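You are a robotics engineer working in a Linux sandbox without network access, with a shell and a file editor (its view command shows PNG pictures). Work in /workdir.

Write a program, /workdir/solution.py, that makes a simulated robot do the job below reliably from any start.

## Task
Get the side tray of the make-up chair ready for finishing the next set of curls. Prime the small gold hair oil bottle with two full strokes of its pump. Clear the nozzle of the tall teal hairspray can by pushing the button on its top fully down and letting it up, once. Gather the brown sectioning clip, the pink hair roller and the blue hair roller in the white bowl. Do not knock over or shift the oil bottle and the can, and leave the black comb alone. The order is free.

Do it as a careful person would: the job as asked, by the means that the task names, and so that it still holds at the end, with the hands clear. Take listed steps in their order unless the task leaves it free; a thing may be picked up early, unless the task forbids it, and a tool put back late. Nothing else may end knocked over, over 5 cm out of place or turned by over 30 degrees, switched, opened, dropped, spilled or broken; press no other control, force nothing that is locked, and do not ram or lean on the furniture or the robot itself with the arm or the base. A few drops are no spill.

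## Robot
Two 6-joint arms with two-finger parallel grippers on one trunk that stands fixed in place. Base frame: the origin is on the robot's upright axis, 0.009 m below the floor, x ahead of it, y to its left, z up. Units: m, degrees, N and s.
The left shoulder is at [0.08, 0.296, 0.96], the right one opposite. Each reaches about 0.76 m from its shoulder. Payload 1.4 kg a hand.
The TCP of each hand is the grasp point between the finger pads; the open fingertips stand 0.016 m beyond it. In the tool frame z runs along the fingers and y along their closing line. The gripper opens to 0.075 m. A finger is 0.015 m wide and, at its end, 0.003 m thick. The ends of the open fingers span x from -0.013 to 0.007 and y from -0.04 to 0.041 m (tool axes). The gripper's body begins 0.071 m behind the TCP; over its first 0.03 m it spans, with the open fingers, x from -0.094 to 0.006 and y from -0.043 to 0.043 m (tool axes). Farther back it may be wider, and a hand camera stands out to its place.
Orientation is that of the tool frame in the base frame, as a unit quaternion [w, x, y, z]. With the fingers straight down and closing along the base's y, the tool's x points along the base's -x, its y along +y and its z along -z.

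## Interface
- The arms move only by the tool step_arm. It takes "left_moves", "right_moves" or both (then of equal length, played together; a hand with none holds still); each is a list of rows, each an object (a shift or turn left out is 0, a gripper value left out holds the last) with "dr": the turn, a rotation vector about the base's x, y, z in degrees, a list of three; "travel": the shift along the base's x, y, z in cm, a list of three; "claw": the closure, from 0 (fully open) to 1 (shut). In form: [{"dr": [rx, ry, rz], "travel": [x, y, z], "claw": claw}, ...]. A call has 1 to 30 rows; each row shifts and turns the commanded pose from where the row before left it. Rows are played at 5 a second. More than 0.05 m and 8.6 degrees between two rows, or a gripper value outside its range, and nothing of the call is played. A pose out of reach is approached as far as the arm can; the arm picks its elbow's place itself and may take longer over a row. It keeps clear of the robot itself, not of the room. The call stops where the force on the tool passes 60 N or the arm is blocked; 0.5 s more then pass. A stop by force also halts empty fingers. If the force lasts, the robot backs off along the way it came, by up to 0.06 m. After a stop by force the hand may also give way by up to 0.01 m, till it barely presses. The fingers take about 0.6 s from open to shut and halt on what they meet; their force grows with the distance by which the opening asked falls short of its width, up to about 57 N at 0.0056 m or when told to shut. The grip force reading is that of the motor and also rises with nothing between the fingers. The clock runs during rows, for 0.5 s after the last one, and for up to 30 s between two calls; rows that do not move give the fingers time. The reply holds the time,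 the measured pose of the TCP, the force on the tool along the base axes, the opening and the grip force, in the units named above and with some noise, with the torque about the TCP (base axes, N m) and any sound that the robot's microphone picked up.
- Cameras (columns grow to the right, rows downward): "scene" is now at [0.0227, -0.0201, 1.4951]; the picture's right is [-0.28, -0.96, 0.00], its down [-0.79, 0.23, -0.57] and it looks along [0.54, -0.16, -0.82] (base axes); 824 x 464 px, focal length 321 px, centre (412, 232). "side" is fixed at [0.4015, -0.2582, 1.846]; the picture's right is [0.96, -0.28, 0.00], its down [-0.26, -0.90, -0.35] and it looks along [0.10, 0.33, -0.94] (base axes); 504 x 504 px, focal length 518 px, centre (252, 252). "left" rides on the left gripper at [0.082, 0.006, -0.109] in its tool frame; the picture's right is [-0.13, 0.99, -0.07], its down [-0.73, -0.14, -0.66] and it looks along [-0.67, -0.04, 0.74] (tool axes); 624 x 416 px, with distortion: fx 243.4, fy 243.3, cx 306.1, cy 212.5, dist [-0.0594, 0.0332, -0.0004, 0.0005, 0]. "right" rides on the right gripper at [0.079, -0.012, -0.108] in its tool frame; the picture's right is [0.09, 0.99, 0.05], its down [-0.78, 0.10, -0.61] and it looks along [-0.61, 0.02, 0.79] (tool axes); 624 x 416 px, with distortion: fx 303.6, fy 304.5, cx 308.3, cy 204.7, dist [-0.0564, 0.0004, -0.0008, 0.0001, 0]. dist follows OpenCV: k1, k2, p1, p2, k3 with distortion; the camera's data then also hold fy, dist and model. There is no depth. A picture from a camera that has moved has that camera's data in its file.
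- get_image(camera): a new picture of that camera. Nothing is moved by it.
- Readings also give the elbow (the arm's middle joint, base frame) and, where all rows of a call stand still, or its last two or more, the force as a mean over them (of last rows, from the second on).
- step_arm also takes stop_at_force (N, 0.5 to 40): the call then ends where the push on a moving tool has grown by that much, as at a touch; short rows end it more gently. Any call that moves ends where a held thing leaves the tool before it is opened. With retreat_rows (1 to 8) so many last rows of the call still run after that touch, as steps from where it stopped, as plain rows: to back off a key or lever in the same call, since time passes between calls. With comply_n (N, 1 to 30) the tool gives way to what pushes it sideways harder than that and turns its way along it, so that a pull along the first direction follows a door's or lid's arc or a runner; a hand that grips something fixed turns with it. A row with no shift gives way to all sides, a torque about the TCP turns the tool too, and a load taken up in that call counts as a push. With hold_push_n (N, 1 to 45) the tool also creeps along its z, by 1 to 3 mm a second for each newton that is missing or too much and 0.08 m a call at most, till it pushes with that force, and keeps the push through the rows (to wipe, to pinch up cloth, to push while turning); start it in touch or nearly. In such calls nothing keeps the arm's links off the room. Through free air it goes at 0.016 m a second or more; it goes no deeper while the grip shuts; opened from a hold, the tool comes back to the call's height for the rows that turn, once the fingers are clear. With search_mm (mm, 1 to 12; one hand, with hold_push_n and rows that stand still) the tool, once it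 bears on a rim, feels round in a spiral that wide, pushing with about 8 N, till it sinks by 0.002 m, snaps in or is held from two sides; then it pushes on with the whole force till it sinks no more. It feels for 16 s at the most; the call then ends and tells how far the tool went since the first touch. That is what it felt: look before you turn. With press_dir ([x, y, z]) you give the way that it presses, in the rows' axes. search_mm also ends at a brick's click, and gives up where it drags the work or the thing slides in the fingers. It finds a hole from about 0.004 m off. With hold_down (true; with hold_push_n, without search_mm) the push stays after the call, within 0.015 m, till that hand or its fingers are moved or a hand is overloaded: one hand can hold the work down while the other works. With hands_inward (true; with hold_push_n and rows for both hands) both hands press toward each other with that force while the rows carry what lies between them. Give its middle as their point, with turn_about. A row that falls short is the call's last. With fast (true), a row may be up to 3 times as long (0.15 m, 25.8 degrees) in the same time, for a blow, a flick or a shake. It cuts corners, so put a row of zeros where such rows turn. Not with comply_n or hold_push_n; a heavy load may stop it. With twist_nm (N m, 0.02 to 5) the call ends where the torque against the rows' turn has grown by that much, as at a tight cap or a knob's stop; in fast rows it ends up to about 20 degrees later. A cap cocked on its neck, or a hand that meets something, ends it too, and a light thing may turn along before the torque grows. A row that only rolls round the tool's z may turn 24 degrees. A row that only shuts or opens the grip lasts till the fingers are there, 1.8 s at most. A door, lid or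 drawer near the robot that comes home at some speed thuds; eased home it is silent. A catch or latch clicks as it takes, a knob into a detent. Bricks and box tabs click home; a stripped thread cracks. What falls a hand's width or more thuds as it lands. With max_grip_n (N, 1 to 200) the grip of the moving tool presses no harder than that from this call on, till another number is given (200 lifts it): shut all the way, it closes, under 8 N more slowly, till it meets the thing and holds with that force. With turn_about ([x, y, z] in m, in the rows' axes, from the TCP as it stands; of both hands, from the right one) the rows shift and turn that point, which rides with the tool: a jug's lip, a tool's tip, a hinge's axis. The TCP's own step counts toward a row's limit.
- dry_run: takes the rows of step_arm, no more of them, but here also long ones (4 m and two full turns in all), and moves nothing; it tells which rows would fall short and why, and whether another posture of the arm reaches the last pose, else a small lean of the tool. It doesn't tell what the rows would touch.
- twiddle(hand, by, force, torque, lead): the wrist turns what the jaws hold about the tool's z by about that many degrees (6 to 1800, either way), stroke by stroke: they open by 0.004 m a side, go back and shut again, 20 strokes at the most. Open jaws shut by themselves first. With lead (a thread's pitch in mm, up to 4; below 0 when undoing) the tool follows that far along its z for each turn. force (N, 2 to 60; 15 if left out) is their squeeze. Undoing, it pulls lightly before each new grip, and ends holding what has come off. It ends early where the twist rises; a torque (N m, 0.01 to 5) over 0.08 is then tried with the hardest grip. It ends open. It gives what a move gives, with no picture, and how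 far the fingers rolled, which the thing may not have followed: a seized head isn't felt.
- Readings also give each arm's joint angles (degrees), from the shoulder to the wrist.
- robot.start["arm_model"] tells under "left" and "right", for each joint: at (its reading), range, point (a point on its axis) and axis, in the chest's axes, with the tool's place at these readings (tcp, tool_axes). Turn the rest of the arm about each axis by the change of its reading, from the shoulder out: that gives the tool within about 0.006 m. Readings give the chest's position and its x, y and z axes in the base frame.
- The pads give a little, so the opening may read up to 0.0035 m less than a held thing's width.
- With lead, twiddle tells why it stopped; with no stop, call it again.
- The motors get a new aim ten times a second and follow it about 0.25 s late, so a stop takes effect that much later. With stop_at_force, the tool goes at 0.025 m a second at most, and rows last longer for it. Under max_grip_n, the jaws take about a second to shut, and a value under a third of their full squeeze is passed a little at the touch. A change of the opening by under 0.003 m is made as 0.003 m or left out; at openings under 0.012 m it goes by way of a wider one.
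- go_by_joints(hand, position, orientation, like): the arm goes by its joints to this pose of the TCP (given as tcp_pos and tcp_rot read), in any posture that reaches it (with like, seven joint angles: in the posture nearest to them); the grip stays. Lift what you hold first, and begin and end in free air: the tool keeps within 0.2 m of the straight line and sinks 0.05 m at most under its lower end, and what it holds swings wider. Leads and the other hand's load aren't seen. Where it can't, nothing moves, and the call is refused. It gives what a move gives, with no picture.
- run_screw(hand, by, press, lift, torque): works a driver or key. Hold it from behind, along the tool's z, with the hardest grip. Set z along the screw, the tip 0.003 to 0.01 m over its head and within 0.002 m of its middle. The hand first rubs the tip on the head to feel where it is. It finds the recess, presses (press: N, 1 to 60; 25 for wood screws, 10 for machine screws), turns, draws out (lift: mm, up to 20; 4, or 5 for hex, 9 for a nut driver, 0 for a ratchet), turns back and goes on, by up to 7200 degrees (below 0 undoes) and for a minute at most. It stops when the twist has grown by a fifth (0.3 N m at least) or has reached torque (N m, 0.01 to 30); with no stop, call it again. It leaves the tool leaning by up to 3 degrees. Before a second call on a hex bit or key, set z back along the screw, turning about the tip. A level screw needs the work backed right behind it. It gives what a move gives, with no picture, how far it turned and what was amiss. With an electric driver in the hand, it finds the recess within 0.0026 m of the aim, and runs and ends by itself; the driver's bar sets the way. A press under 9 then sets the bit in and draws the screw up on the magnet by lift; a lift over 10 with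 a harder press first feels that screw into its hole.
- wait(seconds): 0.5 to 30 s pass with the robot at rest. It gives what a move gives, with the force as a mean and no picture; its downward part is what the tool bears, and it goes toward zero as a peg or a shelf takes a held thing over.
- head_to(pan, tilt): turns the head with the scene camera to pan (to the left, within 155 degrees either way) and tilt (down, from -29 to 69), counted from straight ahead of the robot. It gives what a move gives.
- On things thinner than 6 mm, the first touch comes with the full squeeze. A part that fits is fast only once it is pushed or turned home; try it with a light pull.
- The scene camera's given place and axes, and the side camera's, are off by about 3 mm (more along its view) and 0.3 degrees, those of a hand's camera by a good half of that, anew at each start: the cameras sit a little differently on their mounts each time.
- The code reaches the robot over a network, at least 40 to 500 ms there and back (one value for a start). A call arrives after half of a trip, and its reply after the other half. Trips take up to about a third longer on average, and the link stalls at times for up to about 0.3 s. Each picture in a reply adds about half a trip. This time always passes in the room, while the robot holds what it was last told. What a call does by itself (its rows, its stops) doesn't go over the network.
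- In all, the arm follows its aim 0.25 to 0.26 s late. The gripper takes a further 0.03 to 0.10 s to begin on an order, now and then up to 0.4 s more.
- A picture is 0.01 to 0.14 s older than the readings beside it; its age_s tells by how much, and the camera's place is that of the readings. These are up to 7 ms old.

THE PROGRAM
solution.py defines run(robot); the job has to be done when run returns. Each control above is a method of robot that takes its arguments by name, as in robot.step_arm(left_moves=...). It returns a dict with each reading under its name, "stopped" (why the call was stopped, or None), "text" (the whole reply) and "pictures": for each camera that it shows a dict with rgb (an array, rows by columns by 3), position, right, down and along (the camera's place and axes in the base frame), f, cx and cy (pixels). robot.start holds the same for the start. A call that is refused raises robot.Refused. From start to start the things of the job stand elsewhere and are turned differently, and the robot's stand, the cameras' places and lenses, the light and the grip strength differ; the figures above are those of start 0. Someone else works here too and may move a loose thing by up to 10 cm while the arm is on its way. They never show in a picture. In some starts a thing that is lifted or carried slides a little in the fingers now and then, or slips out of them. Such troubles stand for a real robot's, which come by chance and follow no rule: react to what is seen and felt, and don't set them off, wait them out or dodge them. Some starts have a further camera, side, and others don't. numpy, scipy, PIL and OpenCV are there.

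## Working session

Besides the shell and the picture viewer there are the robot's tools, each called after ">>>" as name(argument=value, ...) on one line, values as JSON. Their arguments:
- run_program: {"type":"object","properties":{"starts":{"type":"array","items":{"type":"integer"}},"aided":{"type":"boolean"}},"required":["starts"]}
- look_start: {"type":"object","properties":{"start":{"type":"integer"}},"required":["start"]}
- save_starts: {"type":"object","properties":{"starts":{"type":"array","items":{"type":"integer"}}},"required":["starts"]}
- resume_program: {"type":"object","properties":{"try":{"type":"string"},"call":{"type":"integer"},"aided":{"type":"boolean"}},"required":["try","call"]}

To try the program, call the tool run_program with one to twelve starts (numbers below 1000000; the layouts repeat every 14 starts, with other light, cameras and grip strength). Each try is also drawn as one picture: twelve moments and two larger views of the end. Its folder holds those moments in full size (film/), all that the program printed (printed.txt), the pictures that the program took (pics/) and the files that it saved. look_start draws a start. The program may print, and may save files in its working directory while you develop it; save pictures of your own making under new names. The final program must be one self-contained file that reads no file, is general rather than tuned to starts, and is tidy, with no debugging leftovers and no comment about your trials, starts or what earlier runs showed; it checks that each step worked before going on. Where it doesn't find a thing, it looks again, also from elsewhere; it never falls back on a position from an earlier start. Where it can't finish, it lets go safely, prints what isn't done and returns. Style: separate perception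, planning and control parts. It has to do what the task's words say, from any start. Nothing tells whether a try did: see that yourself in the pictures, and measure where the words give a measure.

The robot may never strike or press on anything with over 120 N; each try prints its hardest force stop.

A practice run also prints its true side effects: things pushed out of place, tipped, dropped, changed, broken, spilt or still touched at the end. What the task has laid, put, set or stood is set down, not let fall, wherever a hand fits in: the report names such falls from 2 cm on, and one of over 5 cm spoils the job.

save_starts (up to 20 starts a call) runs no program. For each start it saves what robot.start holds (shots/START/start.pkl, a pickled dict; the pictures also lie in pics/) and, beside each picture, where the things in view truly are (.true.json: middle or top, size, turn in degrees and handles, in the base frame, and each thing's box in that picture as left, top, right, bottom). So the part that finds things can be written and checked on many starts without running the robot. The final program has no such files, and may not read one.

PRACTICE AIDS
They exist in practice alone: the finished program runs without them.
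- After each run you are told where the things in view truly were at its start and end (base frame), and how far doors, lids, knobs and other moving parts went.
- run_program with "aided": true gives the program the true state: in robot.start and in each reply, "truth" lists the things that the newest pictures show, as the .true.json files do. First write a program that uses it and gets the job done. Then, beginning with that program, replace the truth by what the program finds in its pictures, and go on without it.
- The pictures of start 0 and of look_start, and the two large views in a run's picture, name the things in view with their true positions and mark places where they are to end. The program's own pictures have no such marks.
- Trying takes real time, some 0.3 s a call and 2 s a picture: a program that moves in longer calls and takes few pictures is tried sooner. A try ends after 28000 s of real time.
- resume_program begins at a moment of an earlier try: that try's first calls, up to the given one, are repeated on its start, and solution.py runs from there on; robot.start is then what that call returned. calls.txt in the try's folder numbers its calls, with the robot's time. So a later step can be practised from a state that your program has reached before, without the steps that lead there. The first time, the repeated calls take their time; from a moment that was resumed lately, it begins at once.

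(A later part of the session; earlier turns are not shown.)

View /workdir/v/a.png

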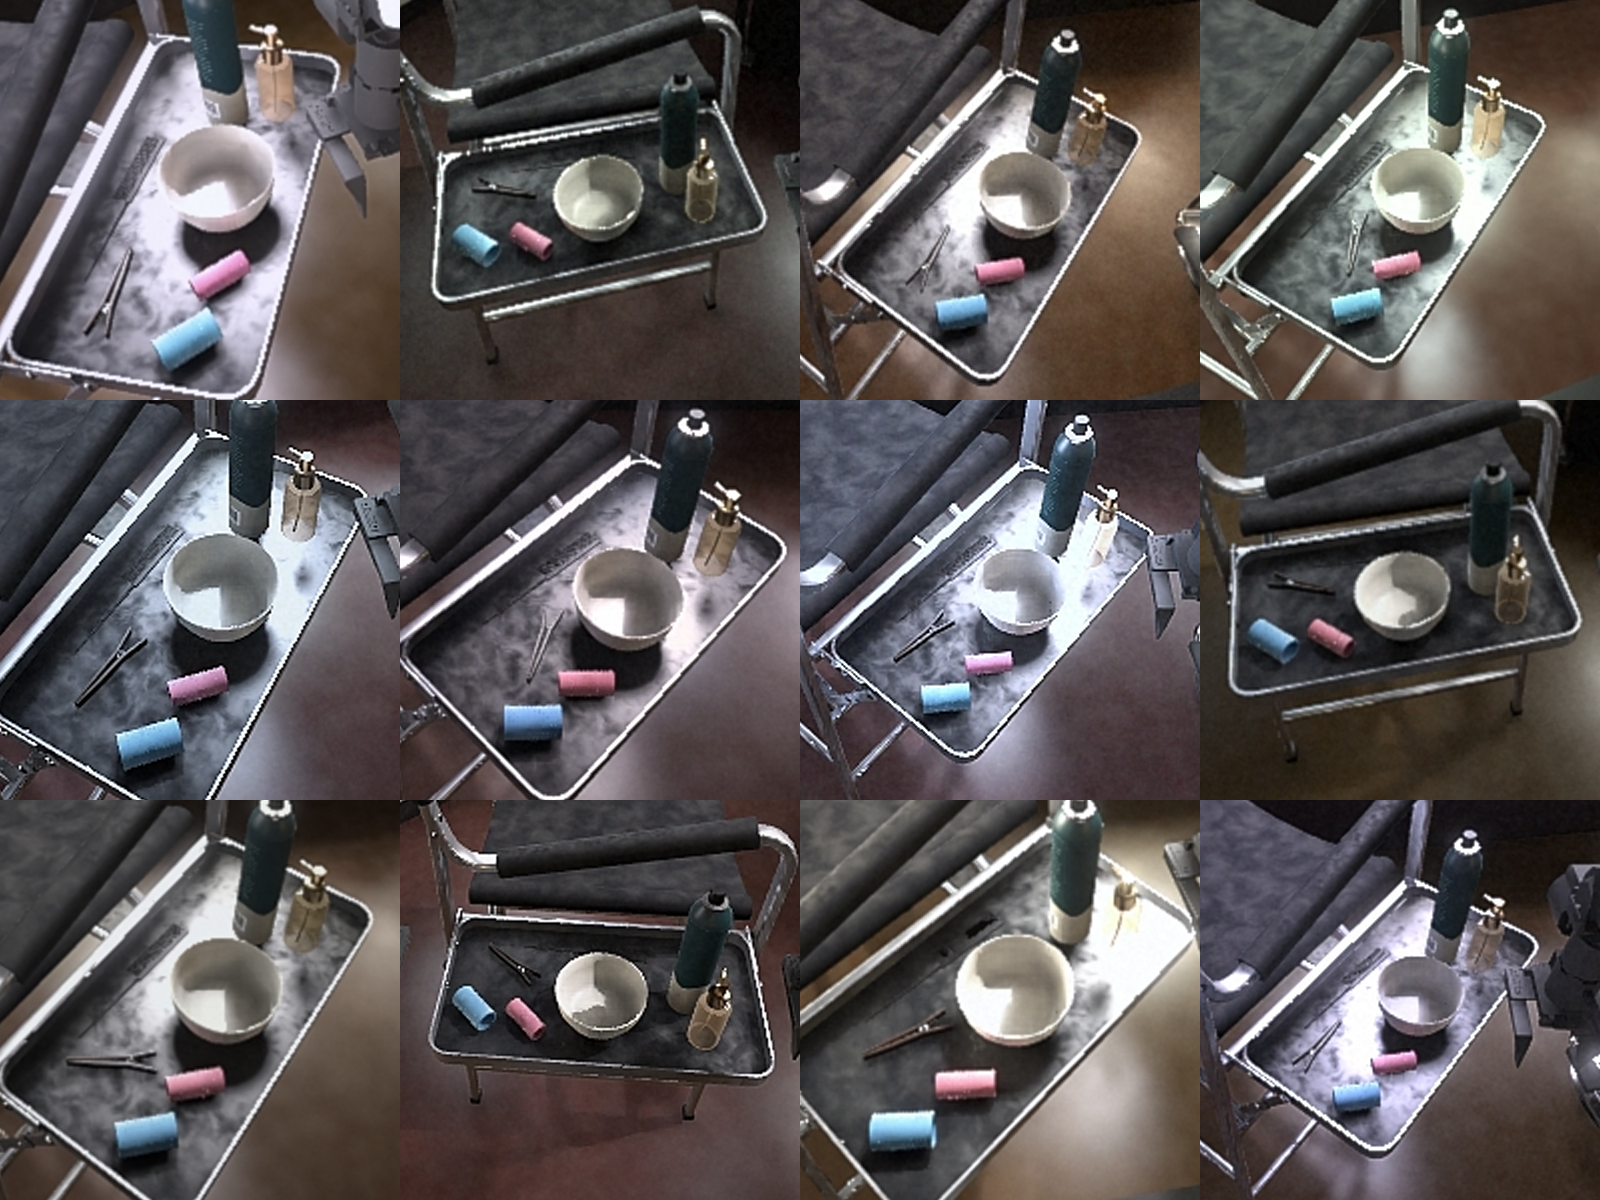

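```bash
cd /workdir && ls && cat build.sh && cat src/00_head.py src/10_shapes.py
```

```text
build.sh
common.py
exp
fit0.py
kin0.py
lst.py
mont.py
pics
runs
shots
sol.py
solution.py
src
start0
t1.py
t10.py
t11.py
t2.py
t3.py
t4.py
t5.py
t6.py
t7.py
t8.py
t9.py
v
#!/bin/bash
cd /workdir; cat src/*.py > sol.py
"""Readies the side tray of the make-up chair.

Gives the oil bottle's pump two full strokes, pushes the hairspray button down once and
gathers both hair rollers and the sectioning clip in the bowl.

The parts of this file, in order: geometry, shapes, perception, planning, control, task.
Lengths are in metres and angles in radians, in the base frame unless said otherwise.
"""

import copy
from collections import namedtuple
from dataclasses import dataclass, replace

import cv2
import numpy as np
from scipy.linalg import block_diag
from scipy.spatial.transform import Rotation

# ======================================================================================
# Geometry
# ======================================================================================

DEG = np.pi / 180
EX, EY, UP = np.eye(3)


def norm(vectors):
    return np.linalg.norm(vectors, axis=-1)


def unit(vectors):
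    return vectors / np.maximum(norm(vectors), 1e-12)[..., None]


def dot(a, b):
    return (a * b).sum(-1)


def xyz(x, y, z):
    return np.stack(np.broadcast_arrays(x, y, z), -1).astype(float)


def heading(angle):
    return xyz(np.cos(angle), np.sin(angle), 0)


def bearing(vectors):
    return np.arctan2(vectors[..., 1], vectors[..., 0])


def ramp(value, zero, one):
    return np.clip((value - zero) / (one - zero), 0, 1)


def turn(axis, angle):
    """Rotation matrices about one unit axis, for any array of angles."""
    cross = np.cross(np.eye(3), axis)
    angle = np.asarray(angle, float)[..., None, None]
    return np.eye(3) + np.sin(angle) * cross + (1 - np.cos(angle)) * (cross @ cross)


def inverse(rotations):
    return np.swapaxes(rotations, -1, -2)


def rotate(rotations, vectors):
    return (rotations @ vectors[..., None])[..., 0]


def rotation_vector(rotations):
    return Rotation.from_matrix(rotations).as_rotvec()


def combinations(*values):
    """One flat array for each argument; together they run through all combinations."""
    return [grid.ravel() for grid in np.meshgrid(*values, indexing="ij")]


def along_lines(corners, spacing):
    """Evenly spaced points on a polyline, and its direction at each."""
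    corners = np.asarray(corners, float)
    points, tangents = [], []
    for a, b in zip(corners[:-1], corners[1:]):
        count = max(1, round(norm(b - a) / spacing))
        points.append(a + np.outer((np.arange(count) + 0.5) / count, b - a))
        tangents.append(np.tile(unit(b - a), (count, 1)))
    return np.vstack(points), np.vstack(tangents)


def segment_distance(points, a, b):
    share = np.clip((points - a) @ (b - a) / max((b - a) @ (b - a), 1e-12), 0, 1)
    return norm(points - a - share[..., None] * (b - a))


def box_distance(points, half_size):
    """Signed distance from a box around the origin, in any number of dimensions."""
    excess = np.abs(points) - half_size
    return norm(np.maximum(excess, 0)) + np.minimum(excess.max(-1), 0)


# ======================================================================================
# Shapes: what the things look like, each in its own frame
# ======================================================================================

Outline = namedtuple("Outline", "points tangents visible")


class Wire:
    """Lines that look the same from everywhere."""

    def __init__(self, points, tangents):
        self.points, self.tangents = points, tangents

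    def outline(self, eye):
        return Outline(self.points, self.tangents, np.ones(len(self.points), bool))

    def hides(self, points, eye):
        return np.zeros(points.shape[:-1], bool)


class Prism(Wire):
    """An anticlockwise polygon, drawn out along z."""

    def __init__(self, corners, height, spacing):
        points, tangents = along_lines([(x, y, 0) for x, y in corners + corners[:1]], spacing)
        super().__init__(np.vstack([points + UP * height / 2, points - UP * height / 2]),
                         np.vstack([tangents, tangents]))

    def outline(self, eye):
        facing = dot(np.cross(self.tangents, UP), unit(eye[..., None, :] - self.points)) > 0.1
        return Outline(self.points, self.tangents, facing | (self.points[:, 2] > 0))


class Turned:
    """A solid of revolution.

    Each row of the profile holds a radius, its place along the axis, the number of outline
    points on that circle, and their number on the wall from there to the next row.
    """

    def __init__(self, profile, axes=np.eye(3)):
        self.radii, self.levels, on_circle, on_wall = np.array(profile).T
        self.axes = axes
        walls, circles = [], []
        for i, (radius, level) in enumerate(zip(self.radii, self.levels)):
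            for k in range(int(on_circle[i])):
                circles.append((radius, level, 2 * np.pi * (k + 0.5) / on_circle[i]))
            for k in range(int(on_wall[i])):
                wider, higher = self.radii[i + 1] - radius, self.levels[i + 1] - level
                share = (k + 0.5) / on_wall[i]
                walls += [(radius + share * wider, level + share * higher, wider / higher, side)
                          for side in (-1, 1)]
        self.walls, self.circles = np.array(walls).T, np.array(circles).T

    def outline(self, eye):
        local = (eye @ self.axes)[..., None, :]
        radius, level, slope, side = self.walls
        cosine = (radius + slope * (local[..., 2] - level)) / norm(local[..., :2])
        out = heading(bearing(local) + side * np.arccos(np.clip(cosine, -1, 1)))
        points = [out * radius[:, None] + np.outer(level, UP)]
        tangents = [out * slope[:, None] + UP]
        radius, level, angle = self.circles
        out = heading(bearing(local) + angle)
        points.append(out * radius[:, None] + np.outer(level, UP))
        tangents.append(np.cross(UP, out))
        exists = np.concatenate([np.abs(cosine) < 0.99, np.ones(out.shape[:-1], bool)], -1)
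        points = np.concatenate(points, -2) @ self.axes.T
        tangents = np.concatenate(tangents, -2) @ self.axes.T
        return Outline(points, tangents, exists & ~self.hides(points, eye))

    def hides(self, points, eye):
        sight = unit(eye[..., None, :] - points) @ self.axes
        points = points @ self.axes
        hidden = np.zeros(sight.shape[:-1], bool)
        for distance in np.geomspace(0.002, 0.25, 20):
            probe = points + distance * sight
            radius = np.interp(probe[..., 2], self.levels, self.radii, 0, 0)
            hidden |= np.hypot(probe[..., 0], probe[..., 1]) < radius - 0.0002
        return hidden


@dataclass(frozen=True, eq=False)
class Kind:
    """What is known of a thing before it is seen."""

    name: str
    shape: object
    tint: tuple = None          # its colour, as log(red / green) and log(blue / green)
    tinted: np.ndarray = None   # points that show in that colour; white if there is none
    rods: tuple = ()            # capsules (end, end, radius) that enclose it
    lift: float = 0.0           # height of its frame over what it rests on
    yaws: tuple = (0.0,)        # turns that have to be tried in a search
    width: float = 0.0          # between the fingers
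    bright_line: bool = False   # its outline is a bright line instead of an edge


TRAY_HALF = np.array([0.245, 0.130])
TRAY_CORNER = 0.031
TRAY_WALL = 0.0235
TRAY_HEIGHTS = np.arange(0.68, 0.89, 0.02)
# The chair's side next to the tray, as capsules in the tray's frame, and its backrest.
ARMREST = ((-0.165, 0.151, 0.134), (0.205, 0.151, 0.226), 0.024)
BACK_POST = ((-0.271, 0.151, 0.25), (-0.28, 0.151, 0.45), 0.024)
CHAIR_RODS = (ARMREST, BACK_POST,
              ((-0.25, 0.151, 0.15), (-0.165, 0.151, 0.134), 0.022),
              ((-0.26, 0.151, -0.1), (-0.268, 0.151, 0.25), 0.026),
              ((0.205, 0.151, 0.226), (0.268, 0.151, 0.21), 0.022),
              ((0.272, 0.151, -0.1), (0.272, 0.151, 0.2), 0.022),
              ((-0.25, 0.146, 0.015), (0.25, 0.146, 0.015), 0.012))
BACKREST = ((-0.29, 0.43, 0.35), (0.03, 0.26, 0.12))
# The inside of the bowl, as heights by radius.
BOWL_RADII = np.array([0.0, 0.034, 0.045, 0.053, 0.060, 0.063, 0.065])
BOWL_HEIGHTS = np.array([0.006, 0.006, 0.011, 0.018, 0.031, 0.045, 0.060])


def tray_rim():
    corners = []
    for quarter, signs in enumerate([(1, 1), (-1, 1), (-1, -1), (1, -1)]):
        centre = np.append((TRAY_HALF - TRAY_CORNER) * signs, TRAY_WALL)
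        angles = (quarter + np.linspace(0, 1, 7)) * np.pi / 2
        corners.extend(centre + TRAY_CORNER * heading(angles))
    return Wire(*along_lines(corners + corners[:1], 0.009))


def roller(name, radius, tint):
    half = 0.0315
    shape = Turned([(radius, -half, 14, 10), (radius, half, 14, 0)], turn(EY, np.pi / 2))
    tinted = xyz(*combinations(np.linspace(-0.026, 0.026, 5), [-0.6 * radius, 0.6 * radius], [0]))
    rods = (((radius / 2 - half, 0, 0), (half - radius / 2, 0, 0), radius + 0.001),)
    return Kind(name, shape, tint, tinted, rods, lift=radius + 0.001,
                yaws=tuple(np.arange(0, 180, 15) * DEG), width=2 * radius + 0.002)


def sectioning_clip():
    half = [(-0.0535, -0.0028), (0.019, -0.0065), (0.0525, -0.0135), (0.0535, -0.0105),
            (0.024, -0.004)]
    shape = Prism(half + [(x, -y) for x, y in reversed(half)], 0.012, 0.008)
    plate = along_lines([(-0.05, 0.001, 0.006), (0.019, 0.005, 0.006), (0.052, 0.012, 0.006)],
                        0.008)[0]
    rods = (((-0.048, 0, 0), (0.02, 0, 0), 0.0065), ((0.02, 0, 0), (0.049, 0.008, 0), 0.0065),
            ((0.02, 0, 0), (0.049, -0.008, 0), 0.0065))
    return Kind("brown sectioning clip", shape, (0.12, -0.05),
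                np.vstack([plate, plate * (1, -1, 1)]), rods, lift=0.0065,
                yaws=tuple(np.arange(0, 360, 6) * DEG), width=0.011)


TRAY = Kind("tray", tray_rim(), rods=CHAIR_RODS, bright_line=True)
BLUE_ROLLER = roller("blue hair roller", 0.0165, (-0.25, 0.09))
PINK_ROLLER = roller("pink hair roller", 0.0125, (0.25, 0.09))
CLIP = sectioning_clip()
BOWL = Kind("white bowl",
            Turned([(0.036, 0, 0, 2), (0.056, 0.015, 0, 4), (0.063, 0.03, 0, 4),
                    (0.066, 0.045, 0, 2), (0.068, 0.0595, 44, 0)]),
            tinted=0.05 * heading(np.arange(16) * np.pi / 8) + 0.05 * UP)
CAN = Kind("teal hairspray can",
           Turned([(0.0274, 0, 16, 16), (0.0274, 0.2, 0, 2), (0.0262, 0.207, 0, 2),
                   (0.0214, 0.215, 0, 2), (0.0155, 0.2214, 0, 0), (0.017, 0.2215, 16, 2),
                   (0.017, 0.227, 16, 0), (0.0095, 0.2271, 0, 5), (0.0087, 0.2458, 12, 0)]),
           (-0.15, 0.0), xyz(0, 0, np.linspace(0.09, 0.2, 12)),
           (((0, 0, 0), (0, 0, 0.2), 0.028), ((0, 0, 0.2), (0, 0, 0.237), 0.011)))
BOTTLE = Kind("gold hair oil bottle",
              Turned([(0.023, 0, 16, 10), (0.0206, 0.0905, 12, 0), (0.0136, 0.094, 14, 6),
                      (0.0136, 0.1165, 20, 0), (0.0079, 0.1166, 0, 6), (0.0077, 0.140, 14, 0)]),
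              (0.09, -0.16), xyz(0, 0, np.linspace(0.01, 0.12, 12)),
              (((0, 0, 0), (0, 0, 0.085), 0.024), ((0, 0, 0.09), (0, 0, 0.127), 0.015)))


@dataclass(frozen=True, eq=False)
class Thing:
    """A kind of thing at a place. Position and yaw may be arrays of many places."""

    kind: Kind
    position: np.ndarray
    yaw: float = 0.0
    scale: float = 1.0

    def to_base(self, points):
        return self.position[..., None, :] + self.scale * points @ inverse(turn(UP, self.yaw))

    def to_own(self, points):
        return rotate(turn(UP, -self.yaw), points - self.position) / self.scale

    def changed(self, change):
        """The thing after a change of x, y, z, yaw and scale."""
        return Thing(self.kind, self.position + change[:3], self.yaw + change[3],
                     self.scale + change[4])

    def rods(self):
        return [(*self.to_base(np.array([a, b])), radius * self.scale)
                for a, b, radius in self.kind.rods]
```

```bash
cd /workdir && cat src/20_vision.py
```

```text
# ======================================================================================
# Perception: outlines of the known shapes are matched to the edges in a picture
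# ======================================================================================

EDGE_STEP = 0.07        # change of log brightness per pixel that counts as half an edge
DIRECTIONS = 12
SEEN_SCORE = 0.5        # from this match score on, a thing counts as seen


def sample(image, pixels):
    flat = pixels.reshape(-1, pixels.shape[-2], 2).astype(np.float32)
    values = cv2.remap(image, flat, None, cv2.INTER_LINEAR, borderMode=cv2.BORDER_REPLICATE)
    return values.reshape(pixels.shape[:-1] + image.shape[2:])


def saturate(step):
    return step ** 2 / (step ** 2 + EDGE_STEP ** 2)


class View:
    """A picture with its camera. Pixels that show the robot are marked as covered."""

    def __init__(self, picture):
        self.rgb = np.asarray(picture["rgb"], np.float32)
        self.eye = np.array(picture["position"], float)
        axes = np.array([picture["right"], picture["down"], picture["along"]], float).T
        self.axes = Rotation.from_matrix(axes).as_matrix()
        self.focal = np.array([picture["f"], picture.get("fy", picture["f"])])
        self.centre = np.array([picture["cx"], picture["cy"]]) - 0.5
        self.distortion = np.array(picture.get("dist", np.zeros(5)), float)
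        self.tone = cv2.GaussianBlur(np.log(self.rgb + 30), (0, 0), 0.7)
        colour = np.log(cv2.GaussianBlur(self.rgb, (0, 0), 0.8) + 10)
        self.chroma = np.ascontiguousarray(colour[..., ::2] - colour[..., 1:2])
        self.brightness = colour.mean(-1)
        self.grey, self.dark = np.zeros(2), float(np.median(self.brightness))
        self.covered = np.ones(self.rgb.shape[:2], np.uint8)
        self.covered[3:-3, 3:-3] = 0
        self.edge_maps = {}

    def project(self, points):
        local = (points - self.eye) @ self.axes
        depth = np.maximum(local[..., 2], 1e-4)
        x, y = np.clip(local[..., 0] / depth, -3, 3), np.clip(local[..., 1] / depth, -3, 3)
        k1, k2, p1, p2, k3 = self.distortion
        square = np.minimum(x * x + y * y, 3)
        gain = 1 + square * (k1 + square * (k2 + square * k3))
        bent = [x * gain + 2 * p1 * x * y + p2 * (square + 2 * x * x),
                y * gain + 2 * p2 * x * y + p1 * (square + 2 * y * y)]
        return np.stack(bent, -1) * self.focal + self.centre

    def project_lines(self, points, ahead):
        """The pixels of points on lines, and the lines' normals in the picture."""
        pixels = self.project(points)
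        return pixels, unit(self.project(ahead) - pixels)[..., ::-1] * (1, -1)

    def placed(self, eye, axes):
        """The same picture with its camera thought elsewhere."""
        view = copy.copy(self)
        view.eye, view.axes = eye, axes
        return view

    def index(self, pixels):
        rows, columns = self.covered.shape
        whole = np.rint(pixels).astype(int)
        return np.clip(whole[..., 1], 0, rows - 1), np.clip(whole[..., 0], 0, columns - 1)

    def shows(self, pixels):
        return self.covered[self.index(pixels)] == 0

    def cover_hull(self, points):
        cv2.fillConvexPoly(self.covered, cv2.convexHull(self.project(points).astype(np.int32)), 1)

    def cover_balls(self, centres, radii):
        around = unit(xyz(*combinations(*[(-1, 0, 1)] * 3)))
        for centre, radius in zip(centres, radii):
            if (centre - self.eye) @ self.axes[:, 2] > 1.5 * radius:
                self.cover_hull(centre + radius * around)

    def balance(self, tray):
        """Takes the tray's floor as the measure of grey and of dark."""
        x, y = combinations(np.linspace(-0.9, 0.9, 40), np.linspace(-0.85, 0.85, 20))
        pixels = self.project(tray.to_base(xyz(x * TRAY_HALF[0], y * TRAY_HALF[1], 0)))
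        pixels = pixels[self.shows(pixels) & (sample(self.rgb, pixels).max(-1) < 225)]
        if len(pixels) > 60:
            self.grey = np.median(sample(self.chroma, pixels), 0)
            self.dark = np.percentile(sample(self.brightness, pixels), 30)

    def tinted(self, pixels, tint):
        """How far these pixels have the tint, from 0 to 1. No tint stands for white."""
        chroma = sample(self.chroma, pixels) - self.grey
        if tint is None:
            light = ramp(sample(self.brightness, pixels) - self.dark, 0.1, 0.5)
            return light * ramp(norm(chroma), 0.35, 0.2)
        tint = np.array(tint)
        strength = ramp(chroma @ tint / (tint @ tint), 0.15, 0.8)
        return strength * ramp(unit(chroma) @ unit(tint), 0.65, 0.88)

    def edge_map(self, slack):
        """For each direction, how clear an edge there is within slack pixels."""
        if slack not in self.edge_maps:
            tone = cv2.GaussianBlur(self.tone, (0, 0), 0.3 + 0.2 * slack)
            across, down = (cv2.Sobel(tone, -1, *order, scale=1 / 8) for order in ((1, 0), (0, 1)))
            xx, xy, yy = dot(across, across), dot(across, down), dot(down, down)
            disc = cv2.getStructuringElement(cv2.MORPH_ELLIPSE, (2 * slack + 1,) * 2)
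            clarity = saturate(np.sqrt(xx + yy) * (1 + 0.1 * slack))
            maps = []
            for cos, sin, _ in heading(np.arange(DIRECTIONS) * np.pi / DIRECTIONS).tolist():
                share = (cos * cos * xx + 2 * cos * sin * xy + sin * sin * yy) / (xx + yy + 1e-9)
                spread = cv2.dilate(clarity * ramp(share, 0.75, 0.95), disc)
                maps.append(cv2.GaussianBlur(spread, (0, 0), 0.3 + 0.4 * slack))
            self.edge_maps[slack] = np.stack(maps, -1)
        return self.edge_maps[slack]

    def edge_at(self, pixels, normals, slack):
        direction = np.rint(bearing(normals) * DIRECTIONS / np.pi).astype(int) % DIRECTIONS
        return self.edge_map(slack)[(*self.index(pixels), direction)]

    def edges_across(self, pixels, normals, reach, bright_line):
        """The edges along each normal: their distances from the pixel and their clarity."""
        steps = np.arange(-reach - 2.5, reach + 2.6, 0.5)
        line = pixels[:, None] + steps[:, None] * normals[:, None]
        beside = normals[:, None, ::-1] * (1, -1)
        tone = sum(sample(self.tone, line + k * beside) for k in (-1, 0, 1)) / 3
        ridge = np.maximum(2 * tone[:, 4:-4] - tone[:, :-8] - tone[:, 8:], 0).mean(-1) / 4
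        step = np.where(bright_line[:, None], ridge, norm(tone[:, 5:-3] - tone[:, 3:-5]))
        before, here, after = step[:, :-2], step[:, 1:-1], step[:, 2:]
        peak = (here > before) & (here >= after)
        fraction = peak * (before - after) / np.minimum(before - 2 * here + after, -1e-9)
        return steps[5:-5] + fraction / 4, peak * saturate(here)


def traced(view, thing, others=()):
    """A thing's outline: its own points, their pixels and normals, and which of them show."""
    points, tangents, visible = thing.kind.shape.outline(thing.to_own(view.eye))
    in_base = thing.to_base(points)
    pixels, normals = view.project_lines(in_base, thing.to_base(points + 1e-4 * tangents))
    shown = visible & view.shows(pixels) & ~screened(view, in_base, thing, others)
    return points, pixels, normals, np.broadcast_to(visible, shown.shape), shown


def screened(view, points, thing, others):
    """Which points of a thing lie behind other things."""
    hidden = np.zeros(points.shape[:-1], bool)
    for other in others:
        if other.kind is not thing.kind:
            hidden |= other.kind.shape.hides(other.to_own(points), other.to_own(view.eye))
    return hidden


def edge_score(view, thing, others=(), slack=1):
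    """How much of the outline lies on edges, and the share of it that is in view."""
    _, pixels, normals, visible, shown = traced(view, thing, others)
    found = (view.edge_at(pixels, normals, slack) * shown).sum(-1)
    count, full = shown.sum(-1), visible.sum(-1)
    return found / np.maximum(count, 0.5 * full), count / full


def tint_score(view, thing, others=()):
    points = thing.to_base(thing.kind.tinted)
    pixels = view.project(points)
    shown = view.shows(pixels) & ~screened(view, points, thing, others)
    found = (view.tinted(pixels, thing.kind.tint) * shown).sum(-1)
    return found / np.maximum(shown.sum(-1), 0.4 * shown.shape[-1])


def match_score(view, thing, others=(), slack=1):
    edges = edge_score(view, thing, others, slack)[0]
    return edges ** 0.65 * (0.1 + 0.9 * tint_score(view, thing, others)) ** 0.35


Fit = namedtuple("Fit", "values covariance support")


def fit_outlines(arrange, covariance, widths, first=None, others=()):
    """Finds the values for which the outlines lie best on the picture's edges.

    arrange(values) gives the view and the things for some values, which are expected
    around zero with the given covariance. Edges attract over the given widths in turn.
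    """
    root = np.linalg.cholesky(covariance)
    identity = np.eye(len(root))
    state = np.zeros(len(root)) if first is None else np.linalg.solve(root, first)
    information, support = identity, 0.0
    for width in widths:
        view, things = arrange(root @ state)
        traces = [traced(view, thing, [*things, *others]) for thing in things]
        own = [points[shown] for points, _, _, _, shown in traces]
        normals = np.vstack([normals[shown] for _, _, normals, _, shown in traces])
        if len(normals) < 8:
            break

        def pixels_for(trial):
            moved_view, moved = arrange(root @ trial)
            return moved_view.project(np.vstack([t.to_base(p) for t, p in zip(moved, own)]))

        pixels = pixels_for(state)
        slopes = np.stack([dot(pixels_for(state + 0.01 * e) - pixels, normals) / 0.01
                           for e in identity], 1)
        lines = np.repeat([thing.kind.bright_line for thing in things], [len(p) for p in own])
        distances, clarity = view.edges_across(pixels, normals, int(3 * width + 2), lines)
        step = np.zeros(len(state))
        for _ in range(8):
            pull = clarity * np.exp(-0.5 * ((distances - (slopes @ step)[:, None]) / width) ** 2)
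            total = pull.sum(1)
            goal = dot(pull, distances) / (total + 1e-9)
            trust = total / (total + 0.15) / (2 * width ** 2)
            information = slopes.T @ (slopes * trust[:, None]) + identity
            step = np.linalg.solve(information, slopes.T @ (trust * goal) - state)
        state = state + step
        support = np.minimum(total, 1).sum() - 0.5 * state @ state
    return Fit(root @ state, root @ np.linalg.inv(information) @ root.T, support)


def spread(*deviations):
    return np.diag(np.square(deviations))


def refine(view, thing, others=(), height_doubt=1e-5):
    """The thing moved so that its outline fits the picture closely."""
    fit = fit_outlines(lambda change: (view, [thing.changed(change)]),
                       spread(0.006, 0.006, height_doubt, 0.15, 1e-5), (2, 1.4, 1, 0.8),
                       others=others)
    return thing.changed(fit.values)


def distinct_best(scores, places, apart, count):
    """Indices of the highest scores whose places lie at least so far apart."""
    scores, chosen = scores.astype(float), []
    while len(chosen) < count and np.isfinite(scores).any():
        chosen.append(int(scores.argmax()))
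        scores[norm(places - places[chosen[-1]]) < apart] = -np.inf
    return chosen


def search_tray(view, kind, tray, others):
    """Tries every free place on the tray; gives the best match for a kind and its score."""
    x, y = combinations(*(np.arange(0.012 - half, half - 0.01, 0.005) for half in TRAY_HALF))
    places = tray.to_base(xyz(x, y, kind.lift))
    for other in others:
        if other.kind is BOWL:
            places = places[norm((places - other.position)[:, :2]) > 0.055]
        for a, b, radius in other.rods():
            places = places[segment_distance(places, a, b) > radius]
    slack = int(np.clip(round(0.0025 * view.focal[0] / (view.eye[2] - tray.position[2])), 1, 4))
    index, yaws = combinations(np.arange(len(places)), kind.yaws)
    batches = np.array_split(np.arange(len(index)), len(index) // 20000 + 1)
    tints = np.concatenate([tint_score(view, Thing(kind, places[index[b]], yaws[b]))
                            for b in batches])
    likely = np.argsort(-tints)[:max(1000, len(tints) // 20)]
    places, yaws = places[index[likely]], yaws[likely]
    scores = match_score(view, Thing(kind, places, yaws), slack=slack)
    poses = np.hstack([places, 0.02 * heading(yaws)])
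    found = [refine(view, Thing(kind, places[i], yaws[i]), others)
             for i in distinct_best(scores, poses, 0.009, 6)]
    scores = [match_score(view, thing, others) for thing in found]
    return found[int(np.argmax(scores))], max(scores)


def rim_candidates(view):
    """Places where bright lines, seen as from above, run like the tray's rim."""
    cell, corner, size = 0.005, np.array([-0.1, -0.9]), 115
    light = view.tone.mean(-1)
    lines = saturate(np.maximum(light - cv2.GaussianBlur(light, (0, 0), 2), 0) / 2)
    x, y = np.meshgrid(corner[0] + np.arange(520) * cell / 2, corner[1] + np.arange(720) * cell / 2)
    yaws = np.arange(0, 180, 2) * DEG
    stencils = np.zeros((len(yaws), size, size), np.float32)
    for stencil, yaw in zip(stencils, yaws):
        rim = (TRAY.shape.points @ turn(UP, yaw).T)[:, :2] / cell + size // 2
        cv2.polylines(stencil, [np.rint(rim).astype(np.int32)], True, 1)
        stencil /= stencil.sum()
    found = []
    for height in TRAY_HEIGHTS:
        pixels = view.project(xyz(x, y, height + TRAY_WALL))
        plan = cv2.GaussianBlur(sample(lines, pixels) * view.shows(pixels), (0, 0), 1.5)[::2, ::2]
        plan = plan - cv2.GaussianBlur(plan, (0, 0), 3)
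        for stencil, yaw in zip(stencils, yaws):
            _, score, _, at = cv2.minMaxLoc(cv2.matchTemplate(plan, stencil, cv2.TM_CCORR))
            found.append((score, *(corner + (np.array(at) + size // 2) * cell), height, yaw))
    found = np.array(found)
    return [Thing(TRAY, found[i, 1:4], found[i, 4])
            for i in distinct_best(found[:, 0], found[:, 1:4], 0.015, 5)]


def chair_score(view, tray):
    """How well the chair's armrest and back post show where this tray implies them."""
    scores = []
    for a, b, radius in tray.rods()[:2]:
        points, tangents = along_lines([a, b], 0.01)
        for side in (-radius, radius):
            edge = points + side * unit(np.cross(tangents, view.eye - points))
            scores.append(view.edge_at(*view.project_lines(edge, edge + 1e-4 * tangents), 3).mean())
    return np.mean(scores)


def find_tray(view):
    """The tray, with its y axis toward the chair, or None."""
    doubt = spread(0.02, 0.02, 0.02, 0.05, 1e-5)
    fits = [(fit_outlines(lambda change: (view, [guess.changed(change)]), doubt,
                          (2.5, 1.8, 1.2, 0.8, 0.6)), guess) for guess in rim_candidates(view)]
    fit, guess = max(fits, key=lambda pair: pair[0].support)
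    if fit.support < 0.35 * len(TRAY.shape.points):
        return None
    tray = guess.changed(fit.values)
    return max((tray, replace(tray, yaw=tray.yaw - np.pi)),
               key=lambda way: chair_score(view, way) + 0.2 * (way.to_own(view.eye)[1] < 0))
```

```bash
cd /workdir && cat common.py t10.py kin0.py exp/base.py exp/e2.py
```

```text
import pickle,json,glob,cv2,numpy as np
def load(s):
    d=pickle.load(open(f'/workdir/shots/{s}/start.pkl','rb'))
    T={}
    for f in glob.glob(f'/workdir/shots/{s}/pics/*.true.json'):
        for t in json.load(open(f))['things']: T[t['name']]=t
    return d,T
def proj(p,X):
    X=np.atleast_2d(np.array(X,float))-np.array(p['position'])
    x=X@np.array(p['right']);y=X@np.array(p['down']);z=X@np.array(p['along'])
    x=x/z;y=y/z
    if p.get('dist') is not None:
        k1,k2,p1,p2,k3=p['dist'];r=x*x+y*y;g=1+k1*r+k2*r*r+k3*r**3
        x,y=x*g+2*p1*x*y+p2*(r+2*x*x),y*g+p1*(r+2*y*y)+2*p2*x*y
    return np.stack([p['f']*x+p['cx'],p.get('fy',p['f'])*y+p['cy']],-1)
def grid(ims,n):
    ims=list(ims)
    while len(ims)%n: ims.append(np.zeros_like(ims[0]))
    return np.vstack([np.hstack(ims[i:i+n]) for i in range(0,len(ims),n)])
def crop(im,c,w,h,k):
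    M=np.array([[k,0,-k*(c[0]-w/2)],[0,k,-k*(c[1]-h/2)]],float)
    return cv2.warpAffine(im,M,(int(w*k),int(h*k)),flags=cv2.INTER_CUBIC)
def trayframe(T):
    b=np.array(T['tint bowl']['centre']);c=np.array(T['teal hairspray button']['centre']);m=np.array(T['medium hair roller']['centre'])
    o=np.array(T['hair oil bottle']['centre'])
    a=np.arctan2(*((c+o)/2-m)[1::-1])-np.radians(5.5)
    R=np.array([[np.cos(a),-np.sin(a),0],[np.sin(a),np.cos(a),0],[0,0,1]])
    return np.array([b[0],b[1],T['tint bowl']['foot_top_z'][0]]),R
def rect(p,O,R,z,ur,vr,res):
    u,v=np.meshgrid(np.arange(*ur,res),np.arange(vr[1],vr[0],-res))
    X=O+np.stack([u.ravel(),v.ravel(),np.full(u.size,z)],-1)@R.T
    m=proj(p,X).reshape(*u.shape,2).astype(np.float32)
    return cv2.remap(p['rgb'][:,:,::-1],m[...,0],m[...,1],cv2.INTER_CUBIC)
def pics(run):
    L=pickle.load(open(glob.glob(f'/workdir/runs/{run}*/log.pkl')[0],'rb'));out=[];last={}
    for n,k,o in L:
        if not isinstance(o,dict): continue
        last={**last,**o}
        for c,p in o.get('pictures',{}).items(): out.append((c,p,dict(last)))
    return out
def tr(o): return {t['name']:t for t in o['truth']}
def circ(c,r,n=48):
    a=np.linspace(0,2*np.pi,n);return np.array(c)+np.stack([r*np.cos(a),r*np.sin(a),0*a],-1)
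def draw(im,p,X,col=(0,255,0),k=1):
    X=np.array(X)
    if ((X-p['position'])@p['along']).min()<.01: return
    q=proj(p,X)
    if abs(q).max()>3000: return
    cv2.polylines(im,[np.round(((q+.5)*k-.5)*16).astype(np.int32)],False,col,1,cv2.LINE_AA,4)
def traytrue(T):
    O,R=trayframe(T);a=.036
    return O+R@[-.0017,.0275,0],R@np.array([[np.cos(a),-np.sin(a),0],[np.sin(a),np.cos(a),0],[0,0,1]])
import os
def allshots(): return sorted(int(x) for x in os.listdir('/workdir/shots'))
def cliptrue(T):
    c=T['sectioning clip'];a=np.radians(c['yaw'])
    return (np.array(c['centre'])+T['brown clip jaw']['centre'])/2,a
from common import *
from sol import *
import time,sys
np.set_printoptions(suppress=True,linewidth=220)
NAMES={CAN:'teal hairspray button',BOTTLE:'hair oil bottle',BOWL:'tint bowl',BLUE_ROLLER:'medium hair roller',PINK_ROLLER:'small hair roller',CLIP:'sectioning clip'}
def one(s):
    d,T=load(s);O,R=traytrue(T);t0=time.time();v=View(d['pictures']['scene']);tray=find_tray(v)
    if tray is None: return f'{s} NO TRAY'
    off=tray.position-O
    out=f'{s} {(off*1000).round()} {((tray.yaw-np.arctan2(R[1,0],R[0,0]))/DEG+180)%360-180:.1f} ch {chair_score(v,tray):.2f}/{chair_score(v,replace(tray,yaw=tray.yaw+np.pi)):.2f}'
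    v.balance(tray);known=[]
    for k,n in NAMES.items():
        th,sc=search_tray(v,k,tray,known);known.append(th)
        out+=f' |{sc:.2f} {norm((th.position-off-T[n]["centre"])[:2])*1000:.0f}'
        if k is CLIP: out+=f' {(th.yaw/DEG-T[n]["yaw"]+180)%360-180:.0f}'
    return out+f' {time.time()-t0:.0f}s'
if __name__=='__main__':
    from multiprocessing import Pool
    for o in Pool(2).imap(one,allshots()): print(o)
import numpy as np
from scipy.spatial.transform import Rotation as Rot
def quat(q): return Rot.from_quat([q[1],q[2],q[3],q[0]]).as_matrix()
class Kin:
    def __init__(s,start,side):
        m=start['arm_model'][side];s.ix=[0,1,3,4,5,6];c=np.array(start['chest position'])
        s.at=np.radians(m['at'])[s.ix];s.pt=np.array(m['point'])[s.ix]+c;s.ax=np.array(m['axis'])[s.ix];s.tcp=np.array(m['tcp'])+c;s.R=Rot.from_matrix(np.array(m['tool_axes']).T).as_matrix()
    def fk(s,q):
        R=np.eye(3);t=np.zeros(3);A=[];P=[]
        for i in range(6):
            A.append(R@s.ax[i]);P.append(R@s.pt[i]+t)
            M=Rot.from_rotvec(s.ax[i]*(q[i]-s.at[i])).as_matrix();t=t+R@(s.pt[i]-M@s.pt[i]);R=R@M
        p=R@s.tcp+t;A=np.array(A);P=np.array(P)
        return p,R@s.R,np.vstack([np.cross(A,p-P).T,A.T])
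    def ik(s,p,R,q):
        q=q.copy()
        for _ in range(30):
            pp,RR,J=s.fk(q);q+=np.linalg.solve(J.T@J+1e-6*np.eye(6),J.T@np.r_[p-pp,Rot.from_matrix(R@RR.T).as_rotvec()])
        return q
import pickle, time
import numpy as np, cv2
from scipy.spatial.transform import Rotation as Rot
LOG=[]
class Rec:
    def __init__(s,r): s.r=r; s.start=r.start; s.Refused=r.Refused; LOG.append(('start',{},r.start)); s.last=r.start
    def __getattr__(s,n):
        f=getattr(s.r,n)
        def g(**k):
            o=f(**k); LOG.append((n,k,o))
            if 'left_tcp_pos' in o or 'right_tcp_pos' in o: s.last={**s.last,**o}
            return o
        return g
def save(): pickle.dump(LOG,open('log.pkl','wb'))
def quat(q): return Rot.from_quat([q[1],q[2],q[3],q[0]]).as_matrix()
DOWN=np.diag([-1.,1,-1])
def ori(az,tilt,roll=0):
    return Rot.from_euler('z',az,degrees=True).as_matrix()@Rot.from_euler('y',-tilt,degrees=True).as_matrix()@DOWN@Rot.from_euler('z',roll,degrees=True).as_matrix()
class Arm:
    def __init__(s,r,side):
        s.r=r;s.side=side;s.p,s.R=s.read();s.base=np.array([.06,.3 if side=='left' else -.3])
    def read(s): return np.array(s.r.last[s.side+'_tcp_pos']),quat(s.r.last[s.side+'_tcp_rot'])
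    def az(s,p): return np.degrees(np.arctan2(p[1]-s.base[1],p[0]-s.base[0]))
    def go(s,p,R=None,claw=None,step=.03,astep=6,still=2,**k):
        R=s.R if R is None else R
        d=np.array(p)-s.p;rv=Rot.from_matrix(R@s.R.T).as_rotvec(degrees=True)
        n=int(max(1,np.ceil(np.linalg.norm(d)/step),np.ceil(np.linalg.norm(rv)/astep)))
        rows=[{'travel':(d/n*100).tolist(),'dr':(rv/n).tolist()} for _ in range(n)]+[{'travel':[0,0,0]}]*still
        if claw is not None: rows[0]['claw']=claw
        for i in range(0,len(rows),30): o=s.r.step_arm(**{s.side+'_moves':rows[i:i+30]},**k)
        s.p=np.array(p,float);s.R=R
        LOG.append(('cmd',s.side,(s.p.copy(),s.R.copy())))
        pp,RR=s.read()
        print(round(o['clock'],1),'cmd',s.p.round(4),'err mm',((pp-s.p)*1000).round(1),'deg',Rot.from_matrix(RR@s.R.T).as_rotvec(degrees=True).round(1),'F',o[s.side+'_contact_force'],o[s.side+'_ft_torque'],'q',o[s.side+'_joint angles'],o['stopped'])
        return o
def truth(o): return {t['name']:t for t in (o['truth']['things'] if isinstance(o['truth'],dict) else o['truth'])}
def run(robot):
    r=Rec(robot)
    try: main(r)
    finally: save(); print(" "*2500)
def main(r):
    T=truth(r.start)
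    a=Arm(r,'right')
    a.go(a.p+[-.02,0,.07],ori(0,30),claw=1)
    tip=np.array([.005,0,.013])
    for name,body,tilt,err in (('oil pump','hair oil bottle',50,[-.006,.004,.012]),('teal hairspray button','firm hold hairspray can',60,[-.008,.004,.012])):
        pu=np.array(T[name]['handles'][0])
        az=a.az(pu);e=np.array([np.cos(np.radians(az)),np.sin(np.radians(az)),0]);R=ori(az,tilt)
        p=pu-R@tip-err
        a.go(p-.1*e+[0,0,.03],R);r.get_image(camera='right')
        a.go(p+[0,0,.03])
        a.go(p+[0,0,.015],step=.005);r.get_image(camera='right')
        d=a.p-a.read()[0];d[2]=0
        a.go(a.p+d-[0,0,.005],step=.005)
        for i in range(22):
            o=a.go(a.p-[0,0,.004],still=2)
            t=truth(o);print('    ',a.read()[0],o.get('right_mean force'),t[name]['now'],t[name]['handles'],t.get(body,{}).get('tilt'))
            if i%4==2: r.get_image(camera='right')
            if o['right_contact_force'][2]>36 or t.get(body,{}).get('tilt',0)>2: break
        r.get_image(camera='right')
        while a.p[2]<p[2]+.015:
            o=a.go(a.p+[0,0,.008],step=.004);t=truth(o);print('    ',a.read()[0],o.get('right_mean force'),t[name]['now'],t[name]['handles'],t.get(body,{}).get('tilt'))
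        a.go(p-.1*e+[0,0,.03],R)
```

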